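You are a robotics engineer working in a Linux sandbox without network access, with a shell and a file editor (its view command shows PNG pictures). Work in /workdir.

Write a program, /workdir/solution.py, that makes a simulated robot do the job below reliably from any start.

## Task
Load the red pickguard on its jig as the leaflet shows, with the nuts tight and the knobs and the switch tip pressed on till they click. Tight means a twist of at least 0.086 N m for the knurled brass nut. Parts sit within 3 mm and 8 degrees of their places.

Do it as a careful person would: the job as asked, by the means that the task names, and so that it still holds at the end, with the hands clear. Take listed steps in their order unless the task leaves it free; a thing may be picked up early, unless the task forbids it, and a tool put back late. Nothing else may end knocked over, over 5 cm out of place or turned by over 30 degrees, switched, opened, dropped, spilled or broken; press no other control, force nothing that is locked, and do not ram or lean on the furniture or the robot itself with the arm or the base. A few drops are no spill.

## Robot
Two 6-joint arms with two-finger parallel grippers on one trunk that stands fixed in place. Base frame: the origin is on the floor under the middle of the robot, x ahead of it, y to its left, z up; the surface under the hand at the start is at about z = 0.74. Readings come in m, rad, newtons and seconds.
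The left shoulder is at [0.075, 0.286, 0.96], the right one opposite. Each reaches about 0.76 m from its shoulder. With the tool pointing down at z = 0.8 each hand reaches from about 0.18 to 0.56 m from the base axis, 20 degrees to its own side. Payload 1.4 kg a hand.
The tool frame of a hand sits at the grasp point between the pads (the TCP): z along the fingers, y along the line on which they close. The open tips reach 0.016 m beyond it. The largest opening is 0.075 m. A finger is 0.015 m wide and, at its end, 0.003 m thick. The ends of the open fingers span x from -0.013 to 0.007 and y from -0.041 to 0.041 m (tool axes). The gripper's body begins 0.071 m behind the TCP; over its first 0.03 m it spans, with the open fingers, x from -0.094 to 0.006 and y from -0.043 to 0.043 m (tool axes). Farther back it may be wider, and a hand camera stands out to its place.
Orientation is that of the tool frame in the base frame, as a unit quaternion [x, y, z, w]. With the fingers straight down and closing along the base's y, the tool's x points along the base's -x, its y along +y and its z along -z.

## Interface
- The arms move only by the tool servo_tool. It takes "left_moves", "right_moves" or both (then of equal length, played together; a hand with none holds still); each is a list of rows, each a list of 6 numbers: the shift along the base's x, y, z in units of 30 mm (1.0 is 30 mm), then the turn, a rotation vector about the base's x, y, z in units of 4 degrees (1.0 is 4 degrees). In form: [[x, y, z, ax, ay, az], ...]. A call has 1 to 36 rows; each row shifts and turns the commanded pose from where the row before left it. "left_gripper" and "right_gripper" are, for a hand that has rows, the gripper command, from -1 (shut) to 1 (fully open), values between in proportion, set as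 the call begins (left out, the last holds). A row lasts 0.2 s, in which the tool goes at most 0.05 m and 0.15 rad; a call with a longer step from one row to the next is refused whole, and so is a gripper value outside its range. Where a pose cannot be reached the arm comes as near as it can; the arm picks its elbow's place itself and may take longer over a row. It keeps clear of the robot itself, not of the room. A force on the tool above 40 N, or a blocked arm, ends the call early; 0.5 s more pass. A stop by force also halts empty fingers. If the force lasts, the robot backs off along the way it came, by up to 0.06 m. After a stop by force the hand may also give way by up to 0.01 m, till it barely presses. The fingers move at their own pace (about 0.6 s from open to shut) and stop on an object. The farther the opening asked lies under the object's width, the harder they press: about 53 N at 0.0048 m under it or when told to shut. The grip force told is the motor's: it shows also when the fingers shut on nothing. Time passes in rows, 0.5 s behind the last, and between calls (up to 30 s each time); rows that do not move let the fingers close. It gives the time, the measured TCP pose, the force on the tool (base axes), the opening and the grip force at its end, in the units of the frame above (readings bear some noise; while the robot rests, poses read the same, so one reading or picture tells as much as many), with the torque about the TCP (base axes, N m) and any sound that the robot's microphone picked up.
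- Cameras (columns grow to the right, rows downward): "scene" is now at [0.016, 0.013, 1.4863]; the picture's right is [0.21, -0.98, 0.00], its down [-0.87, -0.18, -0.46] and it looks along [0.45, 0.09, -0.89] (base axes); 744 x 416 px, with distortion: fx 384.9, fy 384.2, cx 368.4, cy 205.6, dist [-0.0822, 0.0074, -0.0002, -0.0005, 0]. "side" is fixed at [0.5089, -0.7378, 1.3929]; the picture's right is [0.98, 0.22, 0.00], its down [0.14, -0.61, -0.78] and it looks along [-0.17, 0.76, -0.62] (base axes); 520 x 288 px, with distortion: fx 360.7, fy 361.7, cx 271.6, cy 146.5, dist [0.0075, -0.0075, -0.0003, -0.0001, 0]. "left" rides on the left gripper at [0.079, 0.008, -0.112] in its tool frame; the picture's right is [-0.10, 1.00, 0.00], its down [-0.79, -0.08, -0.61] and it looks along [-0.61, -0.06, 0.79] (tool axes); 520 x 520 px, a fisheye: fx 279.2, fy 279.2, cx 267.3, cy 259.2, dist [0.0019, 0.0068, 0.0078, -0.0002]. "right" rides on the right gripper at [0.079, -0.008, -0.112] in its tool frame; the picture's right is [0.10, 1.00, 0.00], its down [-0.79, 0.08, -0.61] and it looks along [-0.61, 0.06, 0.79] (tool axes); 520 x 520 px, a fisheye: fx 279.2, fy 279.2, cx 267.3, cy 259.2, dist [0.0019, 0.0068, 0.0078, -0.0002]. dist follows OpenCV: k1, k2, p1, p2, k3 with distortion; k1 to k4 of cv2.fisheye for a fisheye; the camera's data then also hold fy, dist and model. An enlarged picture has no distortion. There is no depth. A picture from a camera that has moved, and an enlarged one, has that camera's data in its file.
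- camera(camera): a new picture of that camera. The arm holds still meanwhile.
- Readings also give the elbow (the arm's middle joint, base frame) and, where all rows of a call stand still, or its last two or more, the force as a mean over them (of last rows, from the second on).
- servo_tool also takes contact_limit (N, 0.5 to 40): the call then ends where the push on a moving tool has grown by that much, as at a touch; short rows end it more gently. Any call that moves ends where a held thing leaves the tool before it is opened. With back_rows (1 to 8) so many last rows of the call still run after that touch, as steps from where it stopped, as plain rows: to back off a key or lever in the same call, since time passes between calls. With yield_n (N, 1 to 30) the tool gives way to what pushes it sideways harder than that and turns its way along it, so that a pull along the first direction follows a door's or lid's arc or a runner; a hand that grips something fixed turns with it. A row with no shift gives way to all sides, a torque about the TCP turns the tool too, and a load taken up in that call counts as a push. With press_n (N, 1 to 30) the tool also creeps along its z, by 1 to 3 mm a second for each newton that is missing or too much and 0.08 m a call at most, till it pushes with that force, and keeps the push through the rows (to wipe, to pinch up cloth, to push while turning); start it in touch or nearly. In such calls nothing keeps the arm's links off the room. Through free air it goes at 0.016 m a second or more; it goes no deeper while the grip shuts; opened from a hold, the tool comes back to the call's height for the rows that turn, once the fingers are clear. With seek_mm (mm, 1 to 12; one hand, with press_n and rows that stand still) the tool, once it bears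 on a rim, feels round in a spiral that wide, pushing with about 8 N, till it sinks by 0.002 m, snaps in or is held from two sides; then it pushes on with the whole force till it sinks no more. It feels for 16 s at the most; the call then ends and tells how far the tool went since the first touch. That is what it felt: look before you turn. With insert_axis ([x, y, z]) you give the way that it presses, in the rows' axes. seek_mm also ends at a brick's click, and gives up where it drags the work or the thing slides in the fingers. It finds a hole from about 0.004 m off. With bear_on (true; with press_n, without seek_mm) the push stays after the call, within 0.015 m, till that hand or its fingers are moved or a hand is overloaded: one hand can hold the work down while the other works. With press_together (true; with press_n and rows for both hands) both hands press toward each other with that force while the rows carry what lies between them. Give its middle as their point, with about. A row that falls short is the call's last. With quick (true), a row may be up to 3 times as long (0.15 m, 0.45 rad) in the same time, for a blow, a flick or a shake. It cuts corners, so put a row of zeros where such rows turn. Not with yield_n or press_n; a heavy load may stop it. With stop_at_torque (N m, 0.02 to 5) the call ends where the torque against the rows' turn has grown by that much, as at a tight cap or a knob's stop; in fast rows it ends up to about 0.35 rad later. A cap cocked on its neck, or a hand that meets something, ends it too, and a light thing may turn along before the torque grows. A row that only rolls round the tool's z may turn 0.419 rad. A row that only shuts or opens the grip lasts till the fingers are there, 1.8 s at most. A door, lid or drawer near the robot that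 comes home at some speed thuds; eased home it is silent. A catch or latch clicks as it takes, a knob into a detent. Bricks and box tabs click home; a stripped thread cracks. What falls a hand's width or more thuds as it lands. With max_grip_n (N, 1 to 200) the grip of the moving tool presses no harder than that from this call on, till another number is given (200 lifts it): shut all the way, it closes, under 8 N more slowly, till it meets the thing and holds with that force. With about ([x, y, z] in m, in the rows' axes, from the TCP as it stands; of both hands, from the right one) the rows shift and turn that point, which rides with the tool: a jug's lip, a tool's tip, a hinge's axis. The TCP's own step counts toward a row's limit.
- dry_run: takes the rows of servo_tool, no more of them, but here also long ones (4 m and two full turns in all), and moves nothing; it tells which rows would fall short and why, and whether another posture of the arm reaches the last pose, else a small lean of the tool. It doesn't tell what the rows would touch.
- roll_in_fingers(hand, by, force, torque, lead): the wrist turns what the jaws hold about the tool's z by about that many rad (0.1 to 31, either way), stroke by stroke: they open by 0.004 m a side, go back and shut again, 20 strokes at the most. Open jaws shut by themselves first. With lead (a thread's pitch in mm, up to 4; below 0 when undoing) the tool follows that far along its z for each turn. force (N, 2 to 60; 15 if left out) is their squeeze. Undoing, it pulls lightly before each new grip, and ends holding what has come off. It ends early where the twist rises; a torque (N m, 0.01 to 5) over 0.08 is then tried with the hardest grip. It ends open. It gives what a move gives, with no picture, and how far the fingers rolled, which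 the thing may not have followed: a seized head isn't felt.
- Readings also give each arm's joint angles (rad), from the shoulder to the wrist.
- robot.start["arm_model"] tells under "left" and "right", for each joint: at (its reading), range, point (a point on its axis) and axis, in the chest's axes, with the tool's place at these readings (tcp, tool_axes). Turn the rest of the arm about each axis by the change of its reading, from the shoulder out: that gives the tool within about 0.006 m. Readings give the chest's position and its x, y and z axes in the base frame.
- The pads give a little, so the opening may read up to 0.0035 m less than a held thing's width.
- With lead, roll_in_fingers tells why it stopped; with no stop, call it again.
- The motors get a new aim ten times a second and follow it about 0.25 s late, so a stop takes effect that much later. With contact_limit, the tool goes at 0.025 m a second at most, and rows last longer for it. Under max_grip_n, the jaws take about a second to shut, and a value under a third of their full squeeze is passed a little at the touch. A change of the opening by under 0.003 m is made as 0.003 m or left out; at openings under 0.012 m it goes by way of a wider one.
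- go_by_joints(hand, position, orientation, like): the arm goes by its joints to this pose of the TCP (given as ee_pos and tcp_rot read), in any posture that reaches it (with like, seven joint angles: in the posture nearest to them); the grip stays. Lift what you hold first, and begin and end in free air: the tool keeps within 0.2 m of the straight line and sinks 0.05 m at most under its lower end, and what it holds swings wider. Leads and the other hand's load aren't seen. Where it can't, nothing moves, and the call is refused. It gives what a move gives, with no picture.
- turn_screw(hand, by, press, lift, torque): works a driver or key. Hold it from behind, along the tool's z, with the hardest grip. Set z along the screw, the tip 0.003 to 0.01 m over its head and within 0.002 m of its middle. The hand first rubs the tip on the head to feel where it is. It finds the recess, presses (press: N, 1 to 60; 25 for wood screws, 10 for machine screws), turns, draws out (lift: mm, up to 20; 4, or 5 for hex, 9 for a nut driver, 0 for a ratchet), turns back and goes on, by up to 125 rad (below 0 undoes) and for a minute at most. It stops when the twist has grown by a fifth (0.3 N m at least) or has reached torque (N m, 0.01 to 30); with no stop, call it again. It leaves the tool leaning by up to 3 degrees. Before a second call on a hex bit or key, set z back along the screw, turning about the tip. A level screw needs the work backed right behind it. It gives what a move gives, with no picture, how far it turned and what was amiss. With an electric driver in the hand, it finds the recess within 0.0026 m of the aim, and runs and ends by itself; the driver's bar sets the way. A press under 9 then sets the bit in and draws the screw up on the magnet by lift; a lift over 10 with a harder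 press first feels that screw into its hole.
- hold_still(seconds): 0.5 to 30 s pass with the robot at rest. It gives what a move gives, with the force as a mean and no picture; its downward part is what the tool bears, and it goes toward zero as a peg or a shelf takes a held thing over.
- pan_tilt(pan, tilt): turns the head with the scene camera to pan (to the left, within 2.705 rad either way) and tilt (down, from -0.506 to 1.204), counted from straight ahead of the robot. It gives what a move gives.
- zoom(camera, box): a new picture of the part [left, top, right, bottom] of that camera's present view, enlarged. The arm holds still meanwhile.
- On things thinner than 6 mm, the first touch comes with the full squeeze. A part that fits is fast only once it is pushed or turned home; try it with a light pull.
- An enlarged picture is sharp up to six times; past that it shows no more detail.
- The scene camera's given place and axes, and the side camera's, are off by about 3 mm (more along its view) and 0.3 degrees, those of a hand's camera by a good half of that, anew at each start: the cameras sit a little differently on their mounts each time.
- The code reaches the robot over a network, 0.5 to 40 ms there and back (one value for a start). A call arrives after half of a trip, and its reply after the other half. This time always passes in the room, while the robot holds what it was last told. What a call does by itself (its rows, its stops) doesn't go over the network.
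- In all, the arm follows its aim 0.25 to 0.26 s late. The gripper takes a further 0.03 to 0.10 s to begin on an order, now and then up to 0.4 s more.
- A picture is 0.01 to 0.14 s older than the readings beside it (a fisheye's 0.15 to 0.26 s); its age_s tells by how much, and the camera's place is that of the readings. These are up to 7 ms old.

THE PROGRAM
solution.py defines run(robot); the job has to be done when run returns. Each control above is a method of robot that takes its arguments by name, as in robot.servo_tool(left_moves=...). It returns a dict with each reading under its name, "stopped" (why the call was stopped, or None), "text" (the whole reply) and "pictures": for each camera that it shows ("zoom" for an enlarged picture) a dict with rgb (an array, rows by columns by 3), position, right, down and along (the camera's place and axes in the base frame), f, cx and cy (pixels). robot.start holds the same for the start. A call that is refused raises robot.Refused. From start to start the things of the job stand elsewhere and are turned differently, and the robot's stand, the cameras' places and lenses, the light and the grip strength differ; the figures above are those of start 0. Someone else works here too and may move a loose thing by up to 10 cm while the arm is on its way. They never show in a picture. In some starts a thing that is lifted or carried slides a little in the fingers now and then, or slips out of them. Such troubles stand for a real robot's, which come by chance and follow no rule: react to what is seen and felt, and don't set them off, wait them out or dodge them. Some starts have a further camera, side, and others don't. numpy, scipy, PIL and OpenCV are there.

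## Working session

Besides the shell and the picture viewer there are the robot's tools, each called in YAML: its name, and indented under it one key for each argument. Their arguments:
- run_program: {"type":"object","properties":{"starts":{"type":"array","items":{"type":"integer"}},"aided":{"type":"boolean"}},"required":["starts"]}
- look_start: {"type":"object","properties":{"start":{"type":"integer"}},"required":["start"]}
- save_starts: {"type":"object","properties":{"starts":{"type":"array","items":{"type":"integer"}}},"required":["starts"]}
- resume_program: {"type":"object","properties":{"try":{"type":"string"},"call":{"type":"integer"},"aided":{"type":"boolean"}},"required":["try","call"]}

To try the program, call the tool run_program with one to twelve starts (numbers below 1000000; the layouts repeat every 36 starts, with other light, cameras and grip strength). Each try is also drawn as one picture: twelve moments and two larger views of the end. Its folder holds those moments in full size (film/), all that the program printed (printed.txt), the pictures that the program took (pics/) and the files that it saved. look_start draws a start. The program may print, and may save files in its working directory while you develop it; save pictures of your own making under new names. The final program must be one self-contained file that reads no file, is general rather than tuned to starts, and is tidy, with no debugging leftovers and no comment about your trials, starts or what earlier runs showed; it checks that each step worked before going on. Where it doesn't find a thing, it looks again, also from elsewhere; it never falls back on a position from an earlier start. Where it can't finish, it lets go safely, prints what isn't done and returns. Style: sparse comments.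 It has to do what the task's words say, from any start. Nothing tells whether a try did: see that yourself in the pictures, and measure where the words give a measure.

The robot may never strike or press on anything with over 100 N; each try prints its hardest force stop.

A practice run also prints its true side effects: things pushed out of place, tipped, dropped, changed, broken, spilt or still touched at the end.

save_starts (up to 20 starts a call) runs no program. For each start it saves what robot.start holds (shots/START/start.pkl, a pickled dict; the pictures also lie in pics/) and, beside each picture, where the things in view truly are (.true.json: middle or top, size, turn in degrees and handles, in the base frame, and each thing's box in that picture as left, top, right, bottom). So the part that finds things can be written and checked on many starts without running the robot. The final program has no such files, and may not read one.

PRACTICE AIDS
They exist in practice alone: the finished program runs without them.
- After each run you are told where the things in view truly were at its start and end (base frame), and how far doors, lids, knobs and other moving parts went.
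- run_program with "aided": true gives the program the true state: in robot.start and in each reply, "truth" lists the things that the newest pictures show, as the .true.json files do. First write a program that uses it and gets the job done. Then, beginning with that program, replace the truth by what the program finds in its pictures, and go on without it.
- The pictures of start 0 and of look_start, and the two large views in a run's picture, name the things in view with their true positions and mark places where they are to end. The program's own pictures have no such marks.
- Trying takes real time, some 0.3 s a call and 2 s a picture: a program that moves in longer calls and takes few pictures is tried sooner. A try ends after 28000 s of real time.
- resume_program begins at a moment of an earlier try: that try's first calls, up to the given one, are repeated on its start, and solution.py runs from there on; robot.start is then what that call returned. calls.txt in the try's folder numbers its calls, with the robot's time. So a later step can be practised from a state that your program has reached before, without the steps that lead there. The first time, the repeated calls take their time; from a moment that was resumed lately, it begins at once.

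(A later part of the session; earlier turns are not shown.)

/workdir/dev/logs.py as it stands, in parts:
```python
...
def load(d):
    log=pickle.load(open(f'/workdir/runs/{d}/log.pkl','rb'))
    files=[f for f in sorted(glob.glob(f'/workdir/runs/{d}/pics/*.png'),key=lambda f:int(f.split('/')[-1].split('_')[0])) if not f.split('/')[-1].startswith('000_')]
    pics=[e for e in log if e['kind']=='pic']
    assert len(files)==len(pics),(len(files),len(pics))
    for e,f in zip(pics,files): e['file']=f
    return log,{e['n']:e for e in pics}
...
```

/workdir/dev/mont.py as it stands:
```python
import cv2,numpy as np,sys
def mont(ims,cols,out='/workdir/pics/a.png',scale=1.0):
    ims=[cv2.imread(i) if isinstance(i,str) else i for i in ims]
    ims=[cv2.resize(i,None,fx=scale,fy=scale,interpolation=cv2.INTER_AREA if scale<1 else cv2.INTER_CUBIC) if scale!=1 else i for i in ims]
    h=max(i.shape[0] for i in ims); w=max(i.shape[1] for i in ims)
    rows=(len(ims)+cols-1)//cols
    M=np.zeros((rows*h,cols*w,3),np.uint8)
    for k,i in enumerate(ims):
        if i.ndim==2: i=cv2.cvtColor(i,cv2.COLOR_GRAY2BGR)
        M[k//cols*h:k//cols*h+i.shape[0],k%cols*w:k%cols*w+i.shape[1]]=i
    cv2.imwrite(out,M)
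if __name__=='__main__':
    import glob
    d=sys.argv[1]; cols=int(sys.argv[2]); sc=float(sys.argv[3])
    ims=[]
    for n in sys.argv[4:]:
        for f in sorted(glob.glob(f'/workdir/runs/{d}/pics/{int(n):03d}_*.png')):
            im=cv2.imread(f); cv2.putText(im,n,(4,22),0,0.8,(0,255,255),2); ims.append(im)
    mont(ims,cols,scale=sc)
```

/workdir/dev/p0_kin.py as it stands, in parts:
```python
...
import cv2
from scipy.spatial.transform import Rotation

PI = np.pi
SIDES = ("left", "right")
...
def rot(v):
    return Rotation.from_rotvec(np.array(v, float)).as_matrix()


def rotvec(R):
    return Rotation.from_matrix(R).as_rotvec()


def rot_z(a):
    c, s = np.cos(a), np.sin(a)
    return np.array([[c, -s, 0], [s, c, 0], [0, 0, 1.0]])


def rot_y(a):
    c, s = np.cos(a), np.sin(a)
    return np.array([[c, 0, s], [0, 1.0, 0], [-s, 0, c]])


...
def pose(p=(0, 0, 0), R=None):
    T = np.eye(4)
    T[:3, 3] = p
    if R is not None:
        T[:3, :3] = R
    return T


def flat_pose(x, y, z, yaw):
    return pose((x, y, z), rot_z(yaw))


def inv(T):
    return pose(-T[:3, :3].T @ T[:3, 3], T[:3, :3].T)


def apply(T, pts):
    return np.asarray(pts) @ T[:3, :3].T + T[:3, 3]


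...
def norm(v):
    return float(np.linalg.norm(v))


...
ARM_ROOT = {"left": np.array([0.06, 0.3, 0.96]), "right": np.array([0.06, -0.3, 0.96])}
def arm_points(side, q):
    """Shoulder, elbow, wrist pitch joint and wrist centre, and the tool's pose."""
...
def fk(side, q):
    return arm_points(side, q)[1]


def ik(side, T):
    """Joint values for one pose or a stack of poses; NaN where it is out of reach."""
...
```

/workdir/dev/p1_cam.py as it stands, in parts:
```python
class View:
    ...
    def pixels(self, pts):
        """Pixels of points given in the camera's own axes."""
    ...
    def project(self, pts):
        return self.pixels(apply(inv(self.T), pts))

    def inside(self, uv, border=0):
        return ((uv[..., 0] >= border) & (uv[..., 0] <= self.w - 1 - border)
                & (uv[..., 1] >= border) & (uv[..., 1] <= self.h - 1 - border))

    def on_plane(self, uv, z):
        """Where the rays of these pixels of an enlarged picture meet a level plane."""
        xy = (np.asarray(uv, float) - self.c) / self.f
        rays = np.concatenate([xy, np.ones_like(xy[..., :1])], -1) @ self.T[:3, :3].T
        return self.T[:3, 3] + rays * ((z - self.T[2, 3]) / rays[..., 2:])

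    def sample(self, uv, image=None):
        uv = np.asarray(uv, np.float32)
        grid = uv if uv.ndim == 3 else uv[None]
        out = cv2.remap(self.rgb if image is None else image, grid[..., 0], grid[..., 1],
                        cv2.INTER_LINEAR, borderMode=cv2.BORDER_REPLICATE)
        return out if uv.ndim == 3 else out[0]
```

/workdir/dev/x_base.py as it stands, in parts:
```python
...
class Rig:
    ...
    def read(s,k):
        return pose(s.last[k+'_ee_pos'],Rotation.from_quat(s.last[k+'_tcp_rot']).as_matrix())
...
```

View /workdir/pics/a.png

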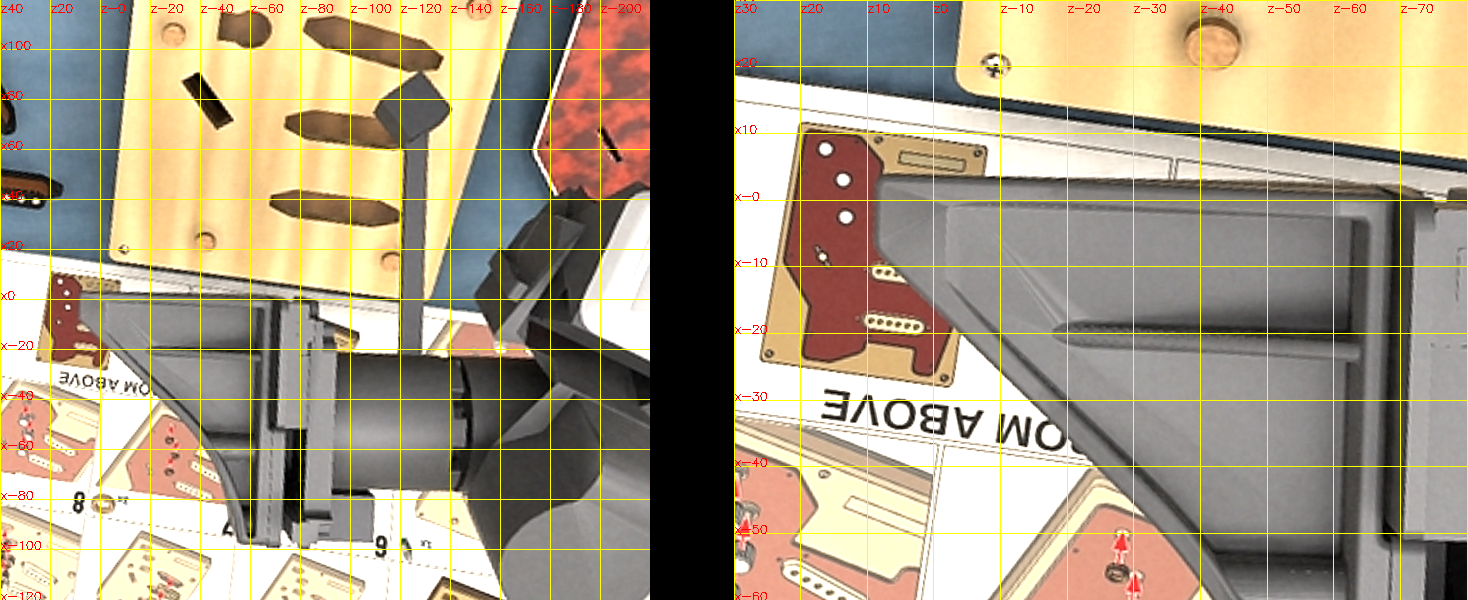

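View /workdir/pics/b.png

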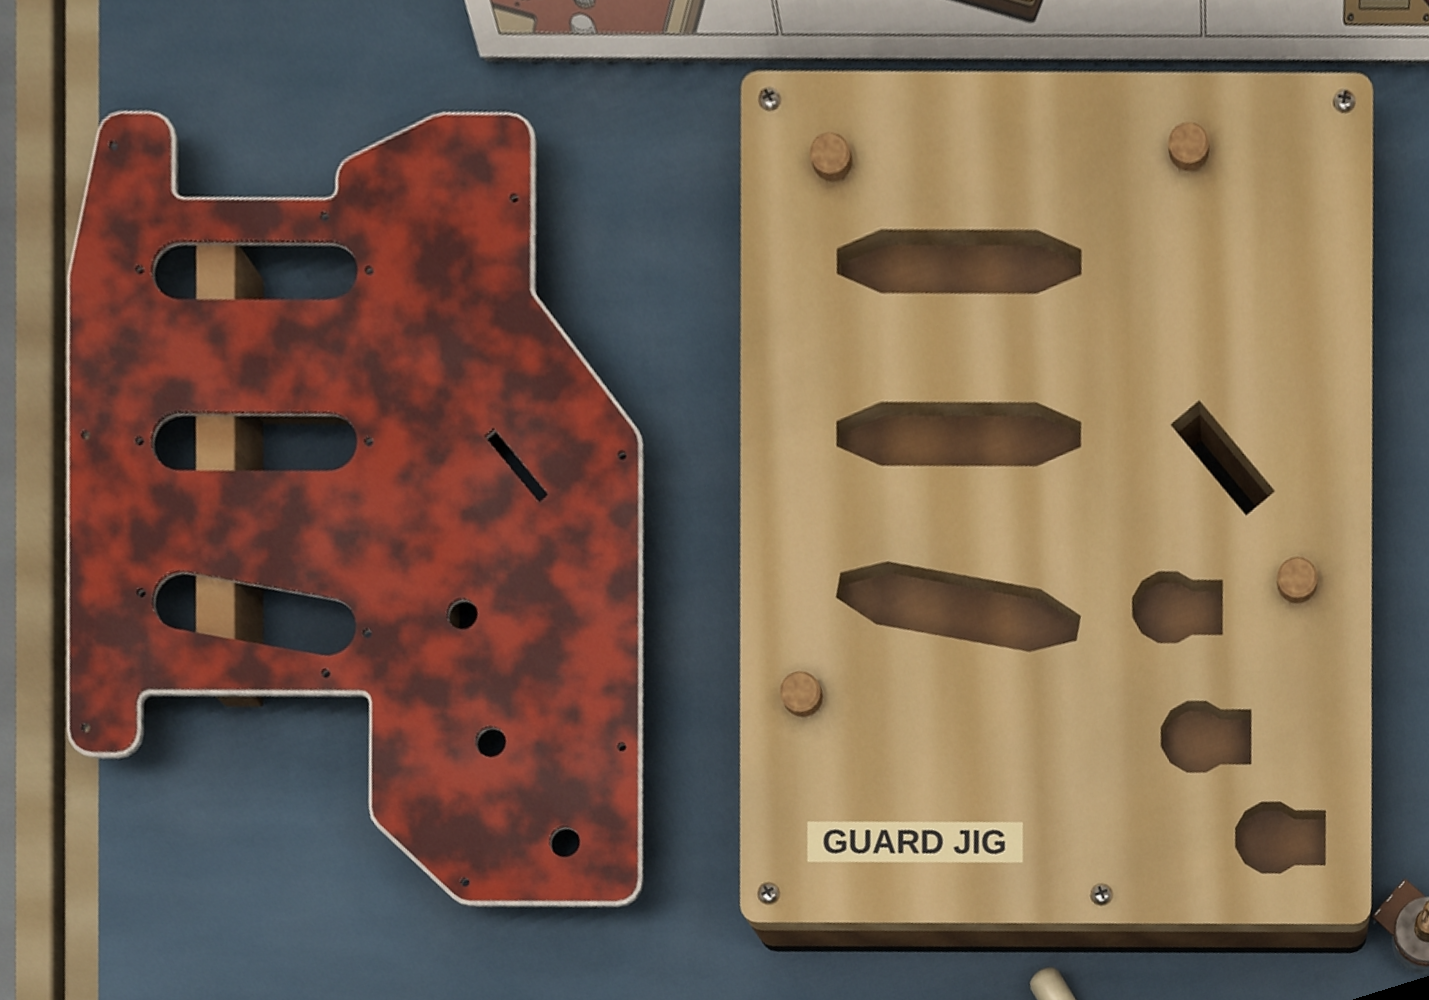

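```bash
cd /workdir/dev
cat > p2_shape.py <<'EOF'


MM = 0.001


def ring(r, n=24, centre=(0, 0), start=0.0):
    a = start + np.arange(n) * 2 * PI / n
    return np.c_[centre[0] + r * np.cos(a), centre[1] + r * np.sin(a)]


def rectangle(x0, x1, y0, y1):
    return np.array([[x0, y0], [x1, y0], [x1, y1], [x0, y1]], float)


def stadium(length, width, n=10):
    a = np.linspace(-PI / 2, PI / 2, n + 1)
    end = np.c_[(length - width) / 2 + width / 2 * np.cos(a), width / 2 * np.sin(a)]
    return np.vstack([end, -end])


def tapered(half_length, half_width, straight, end):
    half = np.array([[straight, -half_width], [half_length, -end], [half_length, end], [straight, half_width]])
    return np.vstack([half, -half])


def placed(outline, x, y, degrees=0.0):
    return outline @ rot_z(np.radians(degrees))[:2, :2].T + [x, y]


def edge_samples(outline, z, step, polarity=0, closed=True, trim=0.0):
    """Rows of position, direction and contrast along an anticlockwise outline given in mm.

    Polarity is +1 where the inside is the brighter side, -1 where it is the darker, else 0."""
    pts = np.c_[outline, np.full(len(outline), z)] if outline.shape[1] == 2 else outline
    rows = []
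    for a, b in zip(pts, np.roll(pts, -1, 0) if closed else pts[1:]):
        length = norm(b - a)
        along, cut = (b - a) / length, min(trim, 0.3 * length)
        n = max(1, int(round((length - 2 * cut) / step)))
        for s in cut + (np.arange(n) + 0.5) / n * (length - 2 * cut):
            rows.append(np.r_[(a + along * s) * MM, along, polarity])
    return np.array(rows)


class Solid:
    """A convex body as the planes round it."""

    def __init__(self, normals, offsets):
        self.normals, self.offsets = normals, offsets

    def moved(self, T):
        normals = self.normals @ T[:3, :3].T
        return Solid(normals, self.offsets + normals @ T[:3, 3])

    def distance(self, pts):
        return (pts @ self.normals.T - self.offsets).max(-1)

    def hides(self, eye, pts, grow=-0.00005):
        ray = eye - pts
        depth = self.offsets + grow - pts @ self.normals.T
        speed = ray @ self.normals.T
        speed[np.abs(speed) < 1e-12] = 1e-12
        t = depth / speed
        return np.maximum(np.where(speed < 0, t, 0).max(1), 0) < np.minimum(np.where(speed > 0, t, 1).min(1), 1)


def hull(pts):
    planes = np.unique(ConvexHull(np.array(pts, float) * MM).equations.round(7), axis=0)
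    return Solid(planes[:, :3], -planes[:, 3])


def prism(outline, z0, z1):
    return hull([[x, y, z] for x, y in outline for z in (z0, z1)])
EOF
sed -i 's/^from scipy.spatial.transform import Rotation/from scipy.spatial import ConvexHull\nfrom scipy.spatial.transform import Rotation/' p0_kin.py
cat > p3_fit.py <<'EOF'


def tones(view, blur):
    """Smoothed brightness and two colour differences, on a scale where equal ratios count alike."""
    cache = view.__dict__.setdefault("tones", {})
    if blur not in cache:
        image = np.log(cv2.GaussianBlur(view.rgb.astype(np.float32), (0, 0), blur) + 25)
        mix = np.array([[0.33, 0.42, 0.25], [0.8, 0, -0.8], [0.5, -1.0, 0.5]], np.float32)
        cache[blur] = cv2.transform(image, mix)
    return cache[blur]


def image_edges(view, C, samples):
    """Pixels and inward image normals of edge samples whose frame lies at C in the camera's."""
    uv = view.pixels(apply(C, samples[:, :3]))
    along = view.pixels(apply(C, samples[:, :3] + 1e-4 * samples[:, 3:6])) - uv
    along /= np.maximum(np.linalg.norm(along, axis=1, keepdims=True), 1e-9)
    return uv, np.c_[along[:, 1], -along[:, 0]]


def contrast(gradient, polarity):
    plain = np.sqrt((gradient ** 2).sum(-1))
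    return np.where(polarity == 0, plain, np.maximum(gradient[..., 0] * polarity, 0))


def find_edges(view, uv, normal, polarity, reach):
    """How far along each normal the best edge lies, and its strength from 0 to 1."""
    step = max(1.0, reach / 10)
    blur = 0.7 if step < 1.3 else 1.5 if step < 2.6 else 3.0
    offsets = np.arange(-np.ceil(reach / step) - 2, np.ceil(reach / step) + 3) * step
    line = uv[:, None] + normal[:, None] * offsets[:, None]
    side = normal[:, None, ::-1] * [1.2, -1.2] * step
    profile = sum(view.sample(line + k * side, tones(view, blur)) for k in (-1, 0, 1)) / 3
    response = contrast(profile[:, 2:] - profile[:, :-2], polarity[:, None])
    left, middle, right = response[:, :-2], response[:, 1:-1], response[:, 2:]
    strength = middle / (middle + 0.08)
    merit = strength * np.exp(-0.7 * (offsets[2:-2] / reach) ** 2) * ((middle >= left) & (middle > right))
    rows, best = np.arange(len(uv)), merit.argmax(1)
    a, b, c = left[rows, best], middle[rows, best], right[rows, best]
    fraction = np.clip(0.5 * (a - c) / np.minimum(a - 2 * b + c, -1e-6), -0.5, 0.5)
    return offsets[2:-2][best] + fraction * step, strength[rows, best] * (merit[rows, best] > 0)


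def nudge(x):
    return pose(x[:3], rot(x[3:]))


def difference(A, B):
    """The small motion, in A's axes, that leads from A to B."""
    D = inv(A) @ B
    return np.r_[D[:3, 3], rotvec(D[:3, :3])]


Fit = namedtuple("Fit", "pose support count info")


def fit_pose(views, edges, start, prior, sigma, reaches=(10, 6, 4, 2.5, 2.5), scatter=3.0):
    """Moves a pose till its edges lie on those in the pictures, held near prior by sigma.

    edges(view, pose) gives the samples that can be seen; sigma is in the prior's axes."""
    T = start
    stiffness = np.diag(1 / np.array(sigma, float) ** 2) if np.ndim(sigma) == 1 else sigma
    support, count, info = 0.0, 0, np.zeros((6, 6))
    for reach in reaches:
        found = []
        for view in views:
            samples = edges(view, T)
            uv, normal = image_edges(view, inv(view.T) @ T, samples)
            keep = view.inside(uv, 3)
            if keep.sum() > 3:
                samples, uv, normal = samples[keep], uv[keep], normal[keep]
                offset, strength = find_edges(view, uv, normal, samples[:, 6], reach)
                C = inv(view.T) @ T
                slopes = [((view.pixels(apply(C @ nudge(d), samples[:, :3])) - uv) * normal).sum(1) / 1e-5
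                          for d in np.eye(6) * 1e-5]
                found.append(np.column_stack([offset, strength] + slopes))
        if not found:
            break
        found = np.vstack(found)
        offset, strength, J = found[:, 0], found[:, 1], found[:, 2:]
        pull, x = difference(T, prior), np.zeros(6)
        for width in reach * np.array([1.0, 0.6, 0.4, 0.3, 0.25, 0.25]):
            weight = strength ** 2 / (1 + ((offset - J @ x) / width) ** 2) ** 2 / (scatter * reach * 0.15) ** 2
            info = (J * weight[:, None]).T @ J
            x = np.linalg.solve(info + stiffness, J.T @ (weight * offset) + stiffness @ pull)
        T = T @ nudge(x)
        support, count = float(np.mean(strength * np.exp(-0.5 * (offset - J @ x) ** 2))), len(found)
    return Fit(T, support, count, info)


def edge_maps(view, cell):
    """Coarse maps of edge strength for 16 directions: unsigned ones, then signed ones."""
    cache = view.__dict__.setdefault("maps", {})
    if cell not in cache:
        small = cv2.resize(tones(view, 0.7), None, fx=1 / cell, fy=1 / cell, interpolation=cv2.INTER_AREA)
        gx, gy = (cv2.Sobel(small, cv2.CV_32F, *d, scale=0.25) for d in ((1, 0), (0, 1)))
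        along = [gx * np.cos(a) + gy * np.sin(a) for a in np.arange(16) * PI / 8]
        plain = [np.sqrt((g ** 2).sum(-1)) for g in along[:8]]
        maps = [plain[i] - 0.7 * plain[(i + 4) % 8] for i in range(8)] * 2
        maps += [g[..., 0] - 0.7 * np.abs(along[(i + 4) % 16][..., 0]) for i, g in enumerate(along)]
        maps = np.maximum(np.array(maps, np.float32), 0)
        cache[cell] = maps / (maps + 0.1)
    return cache[cell]


def shift_scores(view, T, samples, cell, span):
    """How well the edges match when their image is shifted by up to span cells."""
    uv, normal = image_edges(view, inv(view.T) @ T, samples)
    maps = edge_maps(view, cell)
    layer = np.round(np.arctan2(normal[:, 1], normal[:, 0]) * 8 / PI + 8 * (samples[:, 6] < 0)).astype(int) % 16
    layer += 16 * (samples[:, 6] != 0)
    total, size = np.zeros((2 * span + 1,) * 2, np.float32), 2 * span + 1
    for k, (u, v) in zip(layer, np.round((uv + 0.5) / cell - 0.5).astype(int) - span):
        u0, v0 = max(u, 0), max(v, 0)
        patch = maps[k, v0:max(v + size, 0), u0:max(u + size, 0)]
        total[v0 - v:v0 - v + patch.shape[0], u0 - u:u0 - u + patch.shape[1]] += patch
    return total / max(len(samples), 1)
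EOF
sed -i '1i from collections import namedtuple\n' p0_kin.py
cat >> logs.py <<'EOF'
for _f in ('p2_shape','p3_fit'): exec(open(f'/workdir/dev/{_f}.py').read())
def draw(v,T,samples,im=None,col=(0,255,0),k=1):
    if im is None: im=cv2.resize(v.rgb[:,:,::-1],None,fx=k,fy=k,interpolation=cv2.INTER_CUBIC)
    for u in (v.project(apply(T,samples[:,:3]))+0.5)*k-0.5:
        if abs(u).max()<5000: cv2.circle(im,(int(u[0]*16),int(u[1]*16)),12,col,-1,cv2.LINE_AA,4)
    return im
EOF
cat > ba_jig.py <<'EOF'
from logs import *
from mont import mont
from scipy.optimize import least_squares
np.set_printoptions(precision=2,suppress=True,linewidth=200)
G=dict(W=110,L=148,c1x=82,c1y=34,c2x=22,c2y=34,c3x=-38,c3y=34,c3a=80,hl=42.5,hw=11,hs=26,he=4.6,p1x=-38,p1y=-38.5,p2x=-83,p2y=-48.4,p3x=-118,p3y=-74.3,pr=12.7,pt=19,pw=9.5,sx=13.7,sy=-57.6,sa=40,sl=20.1,sw=6.3,l0=-126.5,l1=-112.5,l2=12,l3=86.5,ph=4,pegr=7,g1x=117,g1y=77.5,g2x=120,g2y=-46,g3x=-29,g3y=-83.5,g4x=-69,g4y=88)
keys=list(G); g0=np.array([G[k] for k in keys],float)
def jig(g):
    G=dict(zip(keys,g)); S=[]
    def es(o,z,n,pol,closed=True):
        P=np.c_[o,np.full(len(o),z)]; out=[]
        for i,(a,b) in enumerate(zip(P,np.roll(P,-1,0) if closed else P[1:])):
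            m=n[i%len(n)]
            for s in 0.1+0.8*(np.arange(m)+.5)/m: out.append(np.r_[(a+(b-a)*s)*MM,(b-a)/norm(b-a),pol])
        S.append(np.array(out))
    es(rectangle(-G['L'],G['L'],-G['W'],G['W']),0,[40,30],1)
    for i,a in ((1,90),(2,90),(3,G['c3a'])): es(placed(tapered(G['hl'],G['hw'],G['hs'],G['he']),G[f'c{i}x'],G[f'c{i}y'],a),0,[6,4,6,12],-1)
    for i in (1,2,3):
        es(placed(ring(G['pr'],12)[2:11],G[f'p{i}x'],G[f'p{i}y'],-90),0,[3],-1,False)
        es(placed(np.array([[10,-G['pw']],[G['pt'],-G['pw']],[G['pt'],G['pw']],[10,G['pw']]]),G[f'p{i}x'],G[f'p{i}y'],-90),0,[3,6],-1,False)
    es(placed(rectangle(-G['sl'],G['sl'],-G['sw'],G['sw']),G['sx'],G['sy'],G['sa']),0,[12,5],-1)
    es(rectangle(G['l0'],G['l1'],G['l2'],G['l3']),0,[3,12],0)
    for i in (1,2,3,4): es(ring(G['pegr'],24,(G[f'g{i}x'],G[f'g{i}y'])),G['ph'],[1],0)
    return np.vstack(S)
def finger(s): return hull([[x,s*y,z] for x,z,y1 in ((7,16,41),(-3,16,41),(7,-65,72),(-55,-36,62),(-94,-50,62),(-94,-70,62)) for y in (37,y1)])
SOL=[finger(1),finger(-1),hull([[x,y,z] for x in(-94,7) for y in (-50,50) for z in (-66,-200)])]
def visible(v,T,S,Tt):
    if Tt is None: return np.ones(len(S),bool)
    P=apply(inv(Tt)@T,S[:,:3]); eye=apply(inv(Tt),v.T[:3,3])
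    return ~np.any([s.hides(eye,P,0.003) for s in SOL],0)
def coarse(v,T,S,Tt,cell=4,span=22):
    best=(0,)
    for a in np.radians([-6,-3,0,3,6]):
      for dz in (-0.012,0,0.012):
        c=v.on_plane([v.w/2,v.h/2],T[2,3]); N=pose(c+[0,0,dz],rot_z(a))@pose(-c)@T
        s=S[visible(v,N,S,Tt)][::2]; s=s[v.inside(v.project(apply(N,s[:,:3])),-20)]
        sc=cv2.GaussianBlur(shift_scores(v,N,s,cell,span),(0,0),0.7); i,j=np.unravel_index(sc.argmax(),sc.shape)
        if sc[i,j]>best[0]:
            d=np.array([j-span,i-span])*cell/v.f[0]
            best=(sc[i,j],v.T@pose(R=rot([-d[1],d[0],0]))@inv(v.T)@N)
    return best[1]
if __name__=='__main__':
    S=jig(g0); items=[]; ims=[]
    for st,J in ((6,(0.424,0.092)),(13,(0.48,0.04)),(1,(0.424,0.14))):
        log,P=load(f'008_start{st}'); E=list(P.values())
        vs=[view(e) for e in E[1:9]]; T=coarse(vs[1],pose((*J,0.770)),S,None,4,30)
        T=flat_pose(*vs[1].on_plane(vs[1].project(T[:3,3]),0.77),0)
        f=fit_pose(vs,lambda v,T:S,T,T,[.05,.05,.02,.02,.02,.1],(20,12,8,5,3,2.5)); Tj=f.pose
        print(st,Tj[:3,3]*1000,np.degrees(rotvec(Tj[:3,:3])),f.support)
        items.append(dict(st=st,cam='scene',vs=vs,T=Tj,Tt=None))
        for e in E[9:53]:
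            v=view(e); Tt=e['tool'][e['cam']]; T=coarse(v,Tj,S,Tt)
            f=fit_pose([v],lambda v,T:S[visible(v,T,S,Tt)],T,T,[.05,.05,.05,.2,.2,.2],(20,14,10,6,4,2.5,2.5))
            if f.support>0.4: items.append(dict(st=st,cam=e['cam'],vs=[v],T=f.pose,Tt=Tt,n=e['n'],Tj=Tj))
            else: print('bad',st,e['n'],f.support)
            if st==6 and len(ims)<3: ims.append(draw(v,f.pose,S[visible(v,f.pose,S,Tt)]))
    mont(ims,3)
    g=g0.copy()
    for it in range(4):
        S=jig(g); dS=[(jig(g+d*0.01)[:,:3]) for d in np.eye(len(g))]; H=np.eye(len(g))*0.3; b=0.3*(g0-g); res=[]
        for k in ('c2x','c2y','c1x','c1y','c3x','c3y'): i=keys.index(k); w=1e5 if k[1]=='2' or k=='c1y' or k=='c1x' else 0; H[i,i]+=w; b[i]+=w*(g0-g)[i]
        for I in items:
            f=fit_pose(I['vs'],lambda v,T:S[visible(v,T,S,I['Tt'])],I['T'],I['T'],[.05,.05,.05,.2,.2,.2],(4,2.5)); T=I['T']=f.pose; I['info']=f.info; rows=[]
            for v in I['vs']:
                C=inv(v.T)@T; uv,nr=image_edges(v,C,S); k=visible(v,T,S,I['Tt'])&v.inside(uv,4)
                if k.sum()<5: continue
                off,st=find_edges(v,uv[k],nr[k],S[k,6],4 if it<2 else 2.5)
                Jp=[((v.pixels(apply(C@nudge(d),S[k,:3]))-uv[k])*nr[k]).sum(1)/1e-5 for d in np.eye(6)*1e-5]
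                Jg=[((v.pixels(apply(C,s[k]))-uv[k])*nr[k]).sum(1)/0.01 for s in dS]
                w=st/(1+(off/(1.5 if it<2 else 0.6))**2); rows.append(np.column_stack([off]+Jp+Jg)*w[:,None]); res+=list(abs(off))
            A=np.vstack(rows); Q=np.linalg.qr(A[:,1:7])[0]; A=A-Q@(Q.T@A); H+=A[:,7:].T@A[:,7:]; b+=A[:,7:].T@A[:,0]
        g=g+np.linalg.solve(H,b); print(np.median(res))
    print({k:round(float(x),2) for k,x in zip(keys,g)})
    for I in items:
        I['cams']=[v.T for v in I.pop('vs')]
        if I['cam']=='scene': print(I['T'][:3,3]*1000,np.degrees(rotvec(I['T'][:3,:3])))
    pickle.dump((items,g),open('ba.pkl','wb'))
EOF
time python3 ba_jig.py
```

```text
6 [423.52  89.95 768.38] [ 0.07 -0.15 -0.07] 0.7476035471387599
13 [468.17  36.83 770.59] [-0.03  0.25  0.1 ] 0.7619838113631745
1 [418.32 137.7  772.14] [0.26 0.31 0.16] 0.7153811244221275
0.24383638899361135
0.14045088622168
0.1315968681350581
0.12979699004477252
{'W': 110.18, 'L': 148.19, 'c1x': 82.0, 'c1y': 34.0, 'c2x': 22.0, 'c2y': 34.0, 'c3x': -38.04, 'c3y': 33.92, 'c3a': 80.01, 'hl': 42.38, 'hw': 10.9, 'hs': 27.08, 'he': 4.21, 'p1x': -38.05, 'p1y': -39.03, 'p2x': -83.04, 'p2y': -49.04, 'p3x': -118.03, 'p3y': -75.06, 'pr': 12.75, 'pt': 18.91, 'pw': 9.41, 'sx': 14.03, 'sy': -58.03, 'sa': 39.88, 'sl': 20.27, 'sw': 6.24, 'l0': -127.07, 'l1': -112.94, 'l2': 11.31, 'l3': 86.57, 'ph': 4.91, 'pegr': 7.11, 'g1x': 116.13, 'g1y': 78.01, 'g2x': 120.1, 'g2y': -46.04, 'g3x': -29.93, 'g3y': -84.01, 'g4x': -69.98, 'g4y': 87.97}
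[424.37  90.17 766.87] [ 0.08 -0.23 -0.13]
[469.3   36.98 768.78] [0.   0.16 0.02]
[419.33 138.14 770.31] [0.26 0.2  0.06]
real	0m23.466s
user	0m27.227s
sys	0m2.243s
```

View /workdir/pics/a.png

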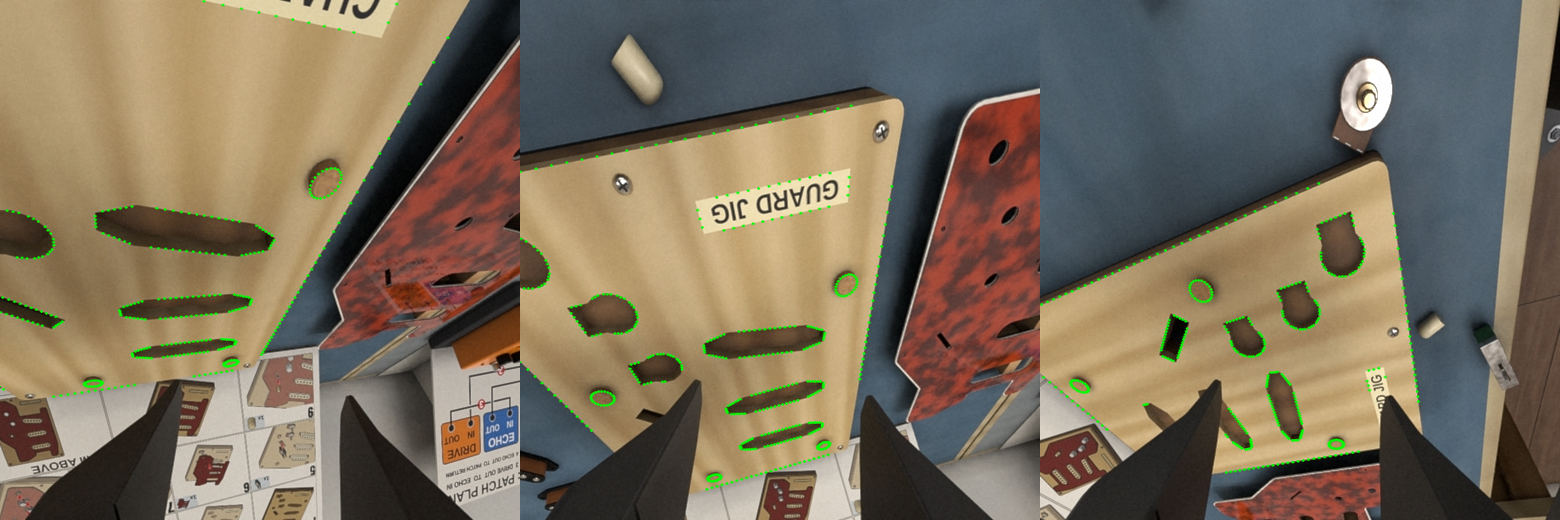

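```bash
cd /workdir/dev; cat > armfit.py <<'EOF'
from logs import *
from scipy.optimize import least_squares
np.set_printoptions(precision=2,suppress=True,linewidth=220)
items,g=pickle.load(open('ba.pkl','rb'))
def axes(side,q):
    P,T=arm_points(side,q); Z=rot_z(q[0]); pitch=q[1]+q[2]+q[3]-PI
    A=np.array([[0,0,1],Z[:,1],Z[:,1],Z[:,1],(Z@rot_y(pitch))[:,0],-T[:3,2]])
    O=np.array([ARM_ROOT[side],P[0],P[1],P[2],P[3],P[3]]); return A,O,P,T
def grav(side,q):
    A,O,P,T=axes(side,q)
    masses=[(1,1.2,(P[0]+P[1])/2),(2,1.0,(P[1]+P[2])/2),(3,0.45,P[2]*0.5+P[3]*0.5),(4,0.4,P[3]),(5,0.75,apply(T,[-0.04,0,-0.09]))]
    return np.array([sum(A[j]@np.cross(c-O[j],[0,0,-9.81*m]) for k,m,c in masses if k>=j) for j in range(6)])
data={}
for st in (6,13,1):
    log,P=load(f'008_start{st}')
    Tj=[I for I in items if I['st']==st and I['cam']=='scene'][0]['T']; Tj=pose((*Tj[:2,3],0.769))
    for side in SIDES:
        rows=[]
        for I in items:
            if I['st']!=st or I['cam']!=side: continue
            cam=I['cams'][0]; true=Tj@inv(I['T'])@cam
            rows.append((cam,true,I['Tt'],I['n']))
        M=[inv(r[2])@r[0] for r in rows]; mount=pose(np.mean([m[:3,3] for m in M],0),Rotation.from_matrix([m[:3,:3] for m in M]).mean().as_matrix())
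        out=[]
        for cam,true,Tt,n in rows:
            q=ik(side,cam@inv(mount)); mv=[e for e in log if e['kind']=='move' and e['n']<n and e['n']>0]
            qc=ik(side,mv[-1]['cmd'][side]); qp=ik(side,mv[-2]['cmd'][side])
            out.append(dict(q=q,qc=qc,dir=np.sign(qc-qp),dist=qc-qp,true=true@inv(mount),g=grav(side,q),qt=ik(side,true@inv(mount))))
        data[st,side]=out
        if st==6: print(side,mount[:3,3]*1000,np.degrees(rotvec(mount[:3,:3])))
pickle.dump(data,open('arm.pkl','wb'))
for key in ((6,'left'),):
    print(key,'dq true-read (mrad) | gravity | dir | read-cmd')
    for o in data[key]: print(((o['qt']-o['q'])*1000).round(0),o['g'][1:],o['dir'].astype(int),((o['q']-o['qc'])*1000).round(1))
for key,out in data.items():
    D=np.array([o['qt']-o['q'] for o in out])*1000; print(key,'mean',D.mean(0),'sd',D.std(0))
EOF
python3 armfit.py
```

```text
left [  78.32    7.19 -112.37] [-28.39 -31.36  91.8 ]
right [  79.06   -7.36 -112.83] [-30.58 -27.71  81.14]
(6, 'left') dq true-read (mrad) | gravity | dir | read-cmd
[ 29.  63. -90. 103.  -6. -50.] [ 9.98  5.3   0.34  0.02 -0.  ] [-1  1 -1 -1  1  1] [-5.6 -6.8  4.   0.8 -3.   3.2]
[ 60.  26.  -3.  54. -24. -78.] [ 6.67  5.25  0.62 -0.08  0.01] [-1 -1  1 -1  1 -1] [ 6.  11.3 -7.7  7.  -5.3 10.8]
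[ 60.  46. -28.  72. -27. -81.] [5.34 4.97 0.79 0.07 0.01] [ 1 -1  1 -1 -1 -1] [-3.4  4.2  4.3 -5.1  7.   7.7]
[ 53.  35. -23.  75. -18. -75.] [6.95 5.36 0.6  0.06 0.  ] [-1  1 -1  1  1  1] [ 1.1 -7.3  6.4 -5.8 -3.9 -2.4]
[ 30.  54. -64.  84. -22. -55.] [ 7.6   4.98  0.97 -0.   -0.02] [ 1  1  1 -1  1  1] [ -1.7 -11.2  -4.5   9.9  -5.4  -0.6]
[ 62.  40. -24.  75. -23. -82.] [6.18 5.06 0.66 0.06 0.01] [-1 -1  1  1 -1 -1] [  2.8  14.7 -11.2  -4.3   9.1   4.9]
[ 52.  43. -35.  76. -16. -77.] [6.72 4.94 0.47 0.02 0.01] [ 1  1 -1  1  1 -1] [-6.3 -9.9  2.8 -1.6 -6.1 11.8]
[ 64.  44. -20.  58. -40. -78.] [ 5.52  4.86  0.98 -0.02  0.01] [-1 -1  1 -1  1  1] [-0.1 11.  -7.8 11.2 -2.   1. ]
[ 31.  48. -64. 109. -18. -58.] [ 9.31  5.35  0.95  0.17 -0.01] [ 1  1 -1  1 -1  1] [ -2.8 -13.8  17.1 -11.3   6.4  -0.9]
[ 62.  46. -24.  64. -36. -74.] [5.41 4.92 0.96 0.04 0.  ] [-1 -1  1 -1  1 -1] [  6.9  22.  -11.7  -0.4  -8.4   6.1]
[  27.   79. -125.  131.   -7.  -52.] [11.8   5.28  0.1   0.01  0.  ] [ 1  1 -1  1  1 -1] [-0.6  3.4 -3.8  1.7 -5.4  5.4]
[ 29.  58. -68. 100. -13. -57.] [ 7.78  5.28  0.73  0.18 -0.01] [ 1 -1  1 -1 -1  1] [-10.4  13.3 -11.1  13.   15.6   1.8]
[ 42.  47. -57.  86.  -3. -61.] [ 9.66  5.1   0.03 -0.02  0.  ] [-1  1 -1  1  1 -1] [ 0.  -2.7 -3.9  2.5 -7.7 13.1]
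[ 49.  50. -38.  68. -30. -71.] [ 6.2   4.84  0.86 -0.01  0.02] [ 1 -1  1 -1 -1  1] [-10.1  21.8 -10.1  -0.9  11.3   3.6]
[ 51.  41. -31.  67. -20. -71.] [ 6.93  5.24  0.58 -0.02  0.  ] [-1  1 -1  1  1  1] [-2.1 -8.8 13.4 -9.8 -0.3 -2.3]
[ 38.  46. -47.  85. -26. -61.] [ 7.47  5.31  1.05  0.05 -0.01] [ 1  1  1 -1 -1  1] [-6.8 -8.6 -2.3  3.6 11.2 -2.4]
[ 44.  35. -36.  81.  -1. -63.] [10.55  5.09  0.05 -0.02  0.  ] [-1  1 -1  1  1 -1] [ 3.   0.7 -5.7 -1.8 -7.4  7.9]
[ 41.  39. -34.  70. -10. -67.] [ 8.14  5.13  0.26 -0.05  0.  ] [ 1 -1  1 -1  1  1] [-2.2 12.5 -5.6  3.7 -4.9 -2.4]
[ 46.  35. -27.  66. -29. -65.] [ 9.03  5.47  0.88 -0.13  0.01] [-1  1  1 -1  1 -1] [  5.5  -7.9 -11.5   8.1  -9.6   7.3]
[ 44.  38. -27.  69. -17. -70.] [ 7.54  5.27  0.6  -0.    0.  ] [ 1 -1  1  1 -1  1] [-1.2  9.4 -5.9  0.2  3.7 -3.9]
[ 52.  60. -36.  62. -32. -71.] [ 4.48  5.04  0.97  0.08 -0.  ] [ 1 -1  1 -1 -1 -1] [ 1.4 10.6 -9.5  6.2  9.9  8.2]
[ 54.  43. -32.  70. -25. -73.] [6.21 5.08 0.73 0.03 0.  ] [-1  1 -1  1  1  1] [  1.7  -7.9   8.6 -10.9  -3.   -0.8]
(6, 'left') mean [ 46.34  46.16 -42.4   78.31 -20.13 -67.7 ] sd [11.65 11.21 26.22 17.96 10.3   9.29]
(6, 'right') mean [ 29.08  36.38 -32.65 -12.52 -61.89  19.65] sd [ 4.75  7.99 13.21  7.65  4.88  5.67]
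(13, 'left') mean [  6.2    4.35  12.69  10.56  -9.32 -93.19] sd [3.82 2.71 3.25 3.29 2.06 3.29]
(13, 'right') mean [ 16.97 -39.97  60.67 -44.38  -5.   -15.21] sd [ 3.46  7.11 15.75 11.16  4.09  4.19]
(1, 'left') mean [-20.91 -26.8   32.41 -31.81  23.13 -44.66] sd [ 6.61  4.82  9.5  10.01  5.56  8.03]
(1, 'right') mean [ 20.07  -1.36  11.03 -13.57 -23.57  14.62] sd [ 2.77  7.07 11.21  6.03  3.61  4.68]
```

```bash
cd /workdir/dev; cat > armfit2.py <<'EOF'
from logs import *
from scipy.optimize import least_squares
np.set_printoptions(precision=2,suppress=True,linewidth=220)
data=pickle.load(open('arm.pkl','rb'))
sc=np.array([1000]*3+[180/PI]*3)
for key,out in data.items():
    D=np.array([difference(fk(key[1],o['q']),o['true']) for o in out])*sc
    W=np.array([np.r_[o['true'][:3,3]-fk(key[1],o['q'])[:3,3],rotvec(o['true'][:3,:3]@fk(key[1],o['q'])[:3,:3].T)] for o in out])*sc
    print(key,'tool',D.mean(0),D.std(0),'base',W.mean(0),W.std(0))
def model(side,o,p,use):
    dq=np.zeros(6); i=0; E=np.eye(4); B=np.eye(4)
    for u in use:
        x=p[i:i+6]; i+=6
        if u=='off': dq=dq+x
        if u=='grav': dq=dq+x*o['g']/np.array([1,5,5,1,1,1])
        if u=='dir': dq=dq+x*o['dir']
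        if u=='sg': dq=dq+x*np.tanh(o['g']/0.05)
        if u=='gain': dq=dq+x*(o['q']-[0,0.5,1.5,0.7,0,0])
        if u=='E': E=nudge(x)
        if u=='B': B=pose((0.42,0.08,0.8))@nudge(x)@pose((-0.42,-0.08,-0.8))
    return B@fk(side,o['q']+dq)@E
for use in (['E','B'],['off','E','B'],['off','E','B','grav'],['off','E','B','dir'],['off','E','B','gain'],['off','E','B','dir','grav'],['off','E','B','dir','grav','sg']):
    print(use)
    for key,out in data.items():
        def res(p): return np.r_[np.concatenate([difference(model(key[1],o,p,use),o['true'])*[1000,1000,1000,200,200,200] for o in out]),p*10]
        r=least_squares(res,np.zeros(6*len(use))); R=r.fun[:6*len(out)].reshape(-1,6)/[1,1,1,200/57.3,200/57.3,200/57.3]
        print('  ',key,R.std(0), (r.x*1000).round(0) if len(use)==5 else '')
EOF
python3 armfit2.py
```

```text
(6, 'left') tool [14.75  7.81  4.17  1.5   3.22  1.17] [8.82 8.23 2.49 2.34 1.44 0.62] base [ 4.12 17.48 -9.85  3.06  3.19 -1.33] [1.98 3.28 3.68 0.66 0.46 0.15]
(6, 'right') tool [-4.24  0.17  8.39  2.07 -0.1  -2.58] [4.84 3.62 1.6  1.07 1.7  0.21] base [ 3.44  8.86 -5.3  -2.01 -3.06  1.09] [1.29 1.57 2.22 0.29 0.36 0.48]
(13, 'left') tool [7.48 3.4  2.52 0.55 1.06 4.93] [2.82 4.76 1.11 0.86 0.65 0.26] base [-2.13  6.72 -6.33  2.22 -0.13 -4.53] [2.88 2.35 1.46 0.88 0.81 0.25]
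(13, 'right') tool [ 2.67  5.31 -4.9  -0.26 -0.9   0.04] [4.82 2.93 2.39 0.92 0.44 0.29] base [-8.79  2.63  2.72  0.98 -0.96  0.05] [1.13 1.31 1.51 0.15 0.21 0.22]
(1, 'left') tool [-2.09 -0.07 -2.42 -1.04 -0.84  3.64] [2.78 1.82 2.12 0.82 0.65 0.3 ] base [-2.05 -1.7   2.22  1.11 -2.53 -2.76] [1.66 2.42 2.27 0.71 0.48 0.49]
(1, 'right') tool [-0.21  3.08  1.29  0.49 -0.02 -1.82] [4.87 2.42 1.26 0.42 0.55 0.2 ] base [-4.66  3.83 -1.52 -0.79 -1.4   1.18] [1.24 0.9  1.19 0.17 0.24 0.15]
['E', 'B']
   (6, 'left') [2.47 2.29 4.06 0.44 0.5  0.3 ] 
   (6, 'right') [0.86 1.04 1.96 0.24 0.27 0.29] 
   (13, 'left') [1.41 1.33 1.45 0.17 0.31 0.23] 
   (13, 'right') [0.97 0.95 1.79 0.15 0.15 0.21] 
   (1, 'left') [0.94 0.71 1.98 0.19 0.18 0.24] 
   (1, 'right') [0.7  0.96 0.8  0.12 0.1  0.12] 
['off', 'E', 'B']
   (6, 'left') [0.6  0.67 0.38 0.13 0.11 0.13] 
   (6, 'right') [0.71 0.76 0.39 0.1  0.11 0.13] 
   (13, 'left') [0.82 0.7  0.42 0.1  0.1  0.15] 
   (13, 'right') [0.74 0.79 0.3  0.1  0.11 0.13] 
   (1, 'left') [0.51 0.63 0.21 0.1  0.06 0.17] 
   (1, 'right') [0.69 0.82 0.39 0.1  0.09 0.16] 
['off', 'E', 'B', 'grav']
   (6, 'left') [0.56 0.64 0.31 0.08 0.09 0.14] 
   (6, 'right') [0.69 0.68 0.4  0.06 0.08 0.12] 
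   (13, 'left') [0.73 0.67 0.3  0.07 0.07 0.15] 
   (13, 'right') [0.68 0.69 0.36 0.09 0.07 0.12] 
   (1, 'left') [0.47 0.59 0.14 0.07 0.07 0.16] 
   (1, 'right') [0.66 0.68 0.38 0.07 0.09 0.14] 
['off', 'E', 'B', 'dir']
   (6, 'left') [0.24 0.28 0.27 0.11 0.11 0.05] 
   (6, 'right') [0.32 0.48 0.25 0.09 0.08 0.06] 
   (13, 'left') [0.21 0.21 0.31 0.07 0.08 0.03] 
   (13, 'right') [0.26 0.24 0.24 0.08 0.08 0.05] 
   (1, 'left') [0.17 0.18 0.18 0.07 0.05 0.04] 
   (1, 'right') [0.26 0.27 0.27 0.08 0.07 0.05] 
['off', 'E', 'B', 'gain']
   (6, 'left') [0.54 0.64 0.26 0.09 0.09 0.12] 
   (6, 'right') [0.69 0.62 0.4  0.07 0.07 0.1 ] 
   (13, 'left') [0.67 0.62 0.28 0.05 0.06 0.11] 
   (13, 'right') [0.58 0.62 0.31 0.07 0.06 0.1 ] 
   (1, 'left') [0.42 0.54 0.15 0.06 0.05 0.12] 
   (1, 'right') [0.64 0.51 0.37 0.06 0.06 0.09] 
['off', 'E', 'B', 'dir', 'grav']
   (6, 'left') [0.24 0.27 0.24 0.07 0.08 0.05] [  5. -10.   4.  77. -12. -13.   0.  -1.  -1.   1.  -1.  13.  20.   6.  -4.   5.  -9.  -1.  -2.  -1.  -0.   0.  -1.  -1.   0.   6.  -1.   7.  19.  15.]
   (6, 'right') [0.33 0.42 0.21 0.05 0.07 0.06] [  7.  18.  -0. -24. -33.  13.  -1.  -2.   3.   3.   1. -13.   0.   9.  10.   1. -29.   4.  -2.  -1.  -0.  -0.  -1.  -1.   0.   3.   5.   6.  19.  24.]
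   (13, 'left') [0.21 0.21 0.26 0.04 0.05 0.02] [  3.   1.   7.  19. -21. -43.   1.   2.   0.  -1.   1.  43.   5.   1.   2.   3. -18.   1.  -3.  -0.  -0.  -0.  -1.  -0.   0.   3.   1.   6.  20.   7.]
   (13, 'right') [0.23 0.23 0.24 0.06 0.05 0.04] [ -1.  12.  -0. -30.  14.  -1.   1.   0.  -3.  -4.   1.   1.  -8.  -0.   6.   0. -20.  -4.  -2.  -1.  -1.  -0.  -1.  -1.   0.   3.  -0.   5.  20.  17.]
   (1, 'left') [0.16 0.15 0.16 0.04 0.05 0.04] [ -4.   0.  -5. -30.  10. -28.  -2.   2.   0.  -3.  -0.  28.  -9.   0.   2.   2.  -8.  -2.  -3.  -0.  -0.  -1.  -1.  -1.  -0.   3.   8.   4.  17.  13.]
   (1, 'right') [0.23 0.25 0.22 0.04 0.05 0.04] [  1.  14. -10.  -9.  -0.  13.  -0.  -1.  -1.  -2.   1. -13.  -4.   4.   6.   2. -22.  -2.  -2.  -1.  -0.  -0.  -1.  -1.   0.   3.   5.   4.  24.  20.]
['off', 'E', 'B', 'dir', 'grav', 'sg']
   (6, 'left') [0.23 0.22 0.26 0.06 0.07 0.05] 
   (6, 'right') [0.33 0.41 0.21 0.06 0.06 0.06] 
   (13, 'left') [0.2  0.17 0.26 0.04 0.05 0.02] 
   (13, 'right') [0.23 0.23 0.24 0.06 0.05 0.04] 
   (1, 'left') [0.16 0.14 0.16 0.04 0.05 0.04] 
   (1, 'right') [0.23 0.25 0.22 0.04 0.05 0.04] 
```

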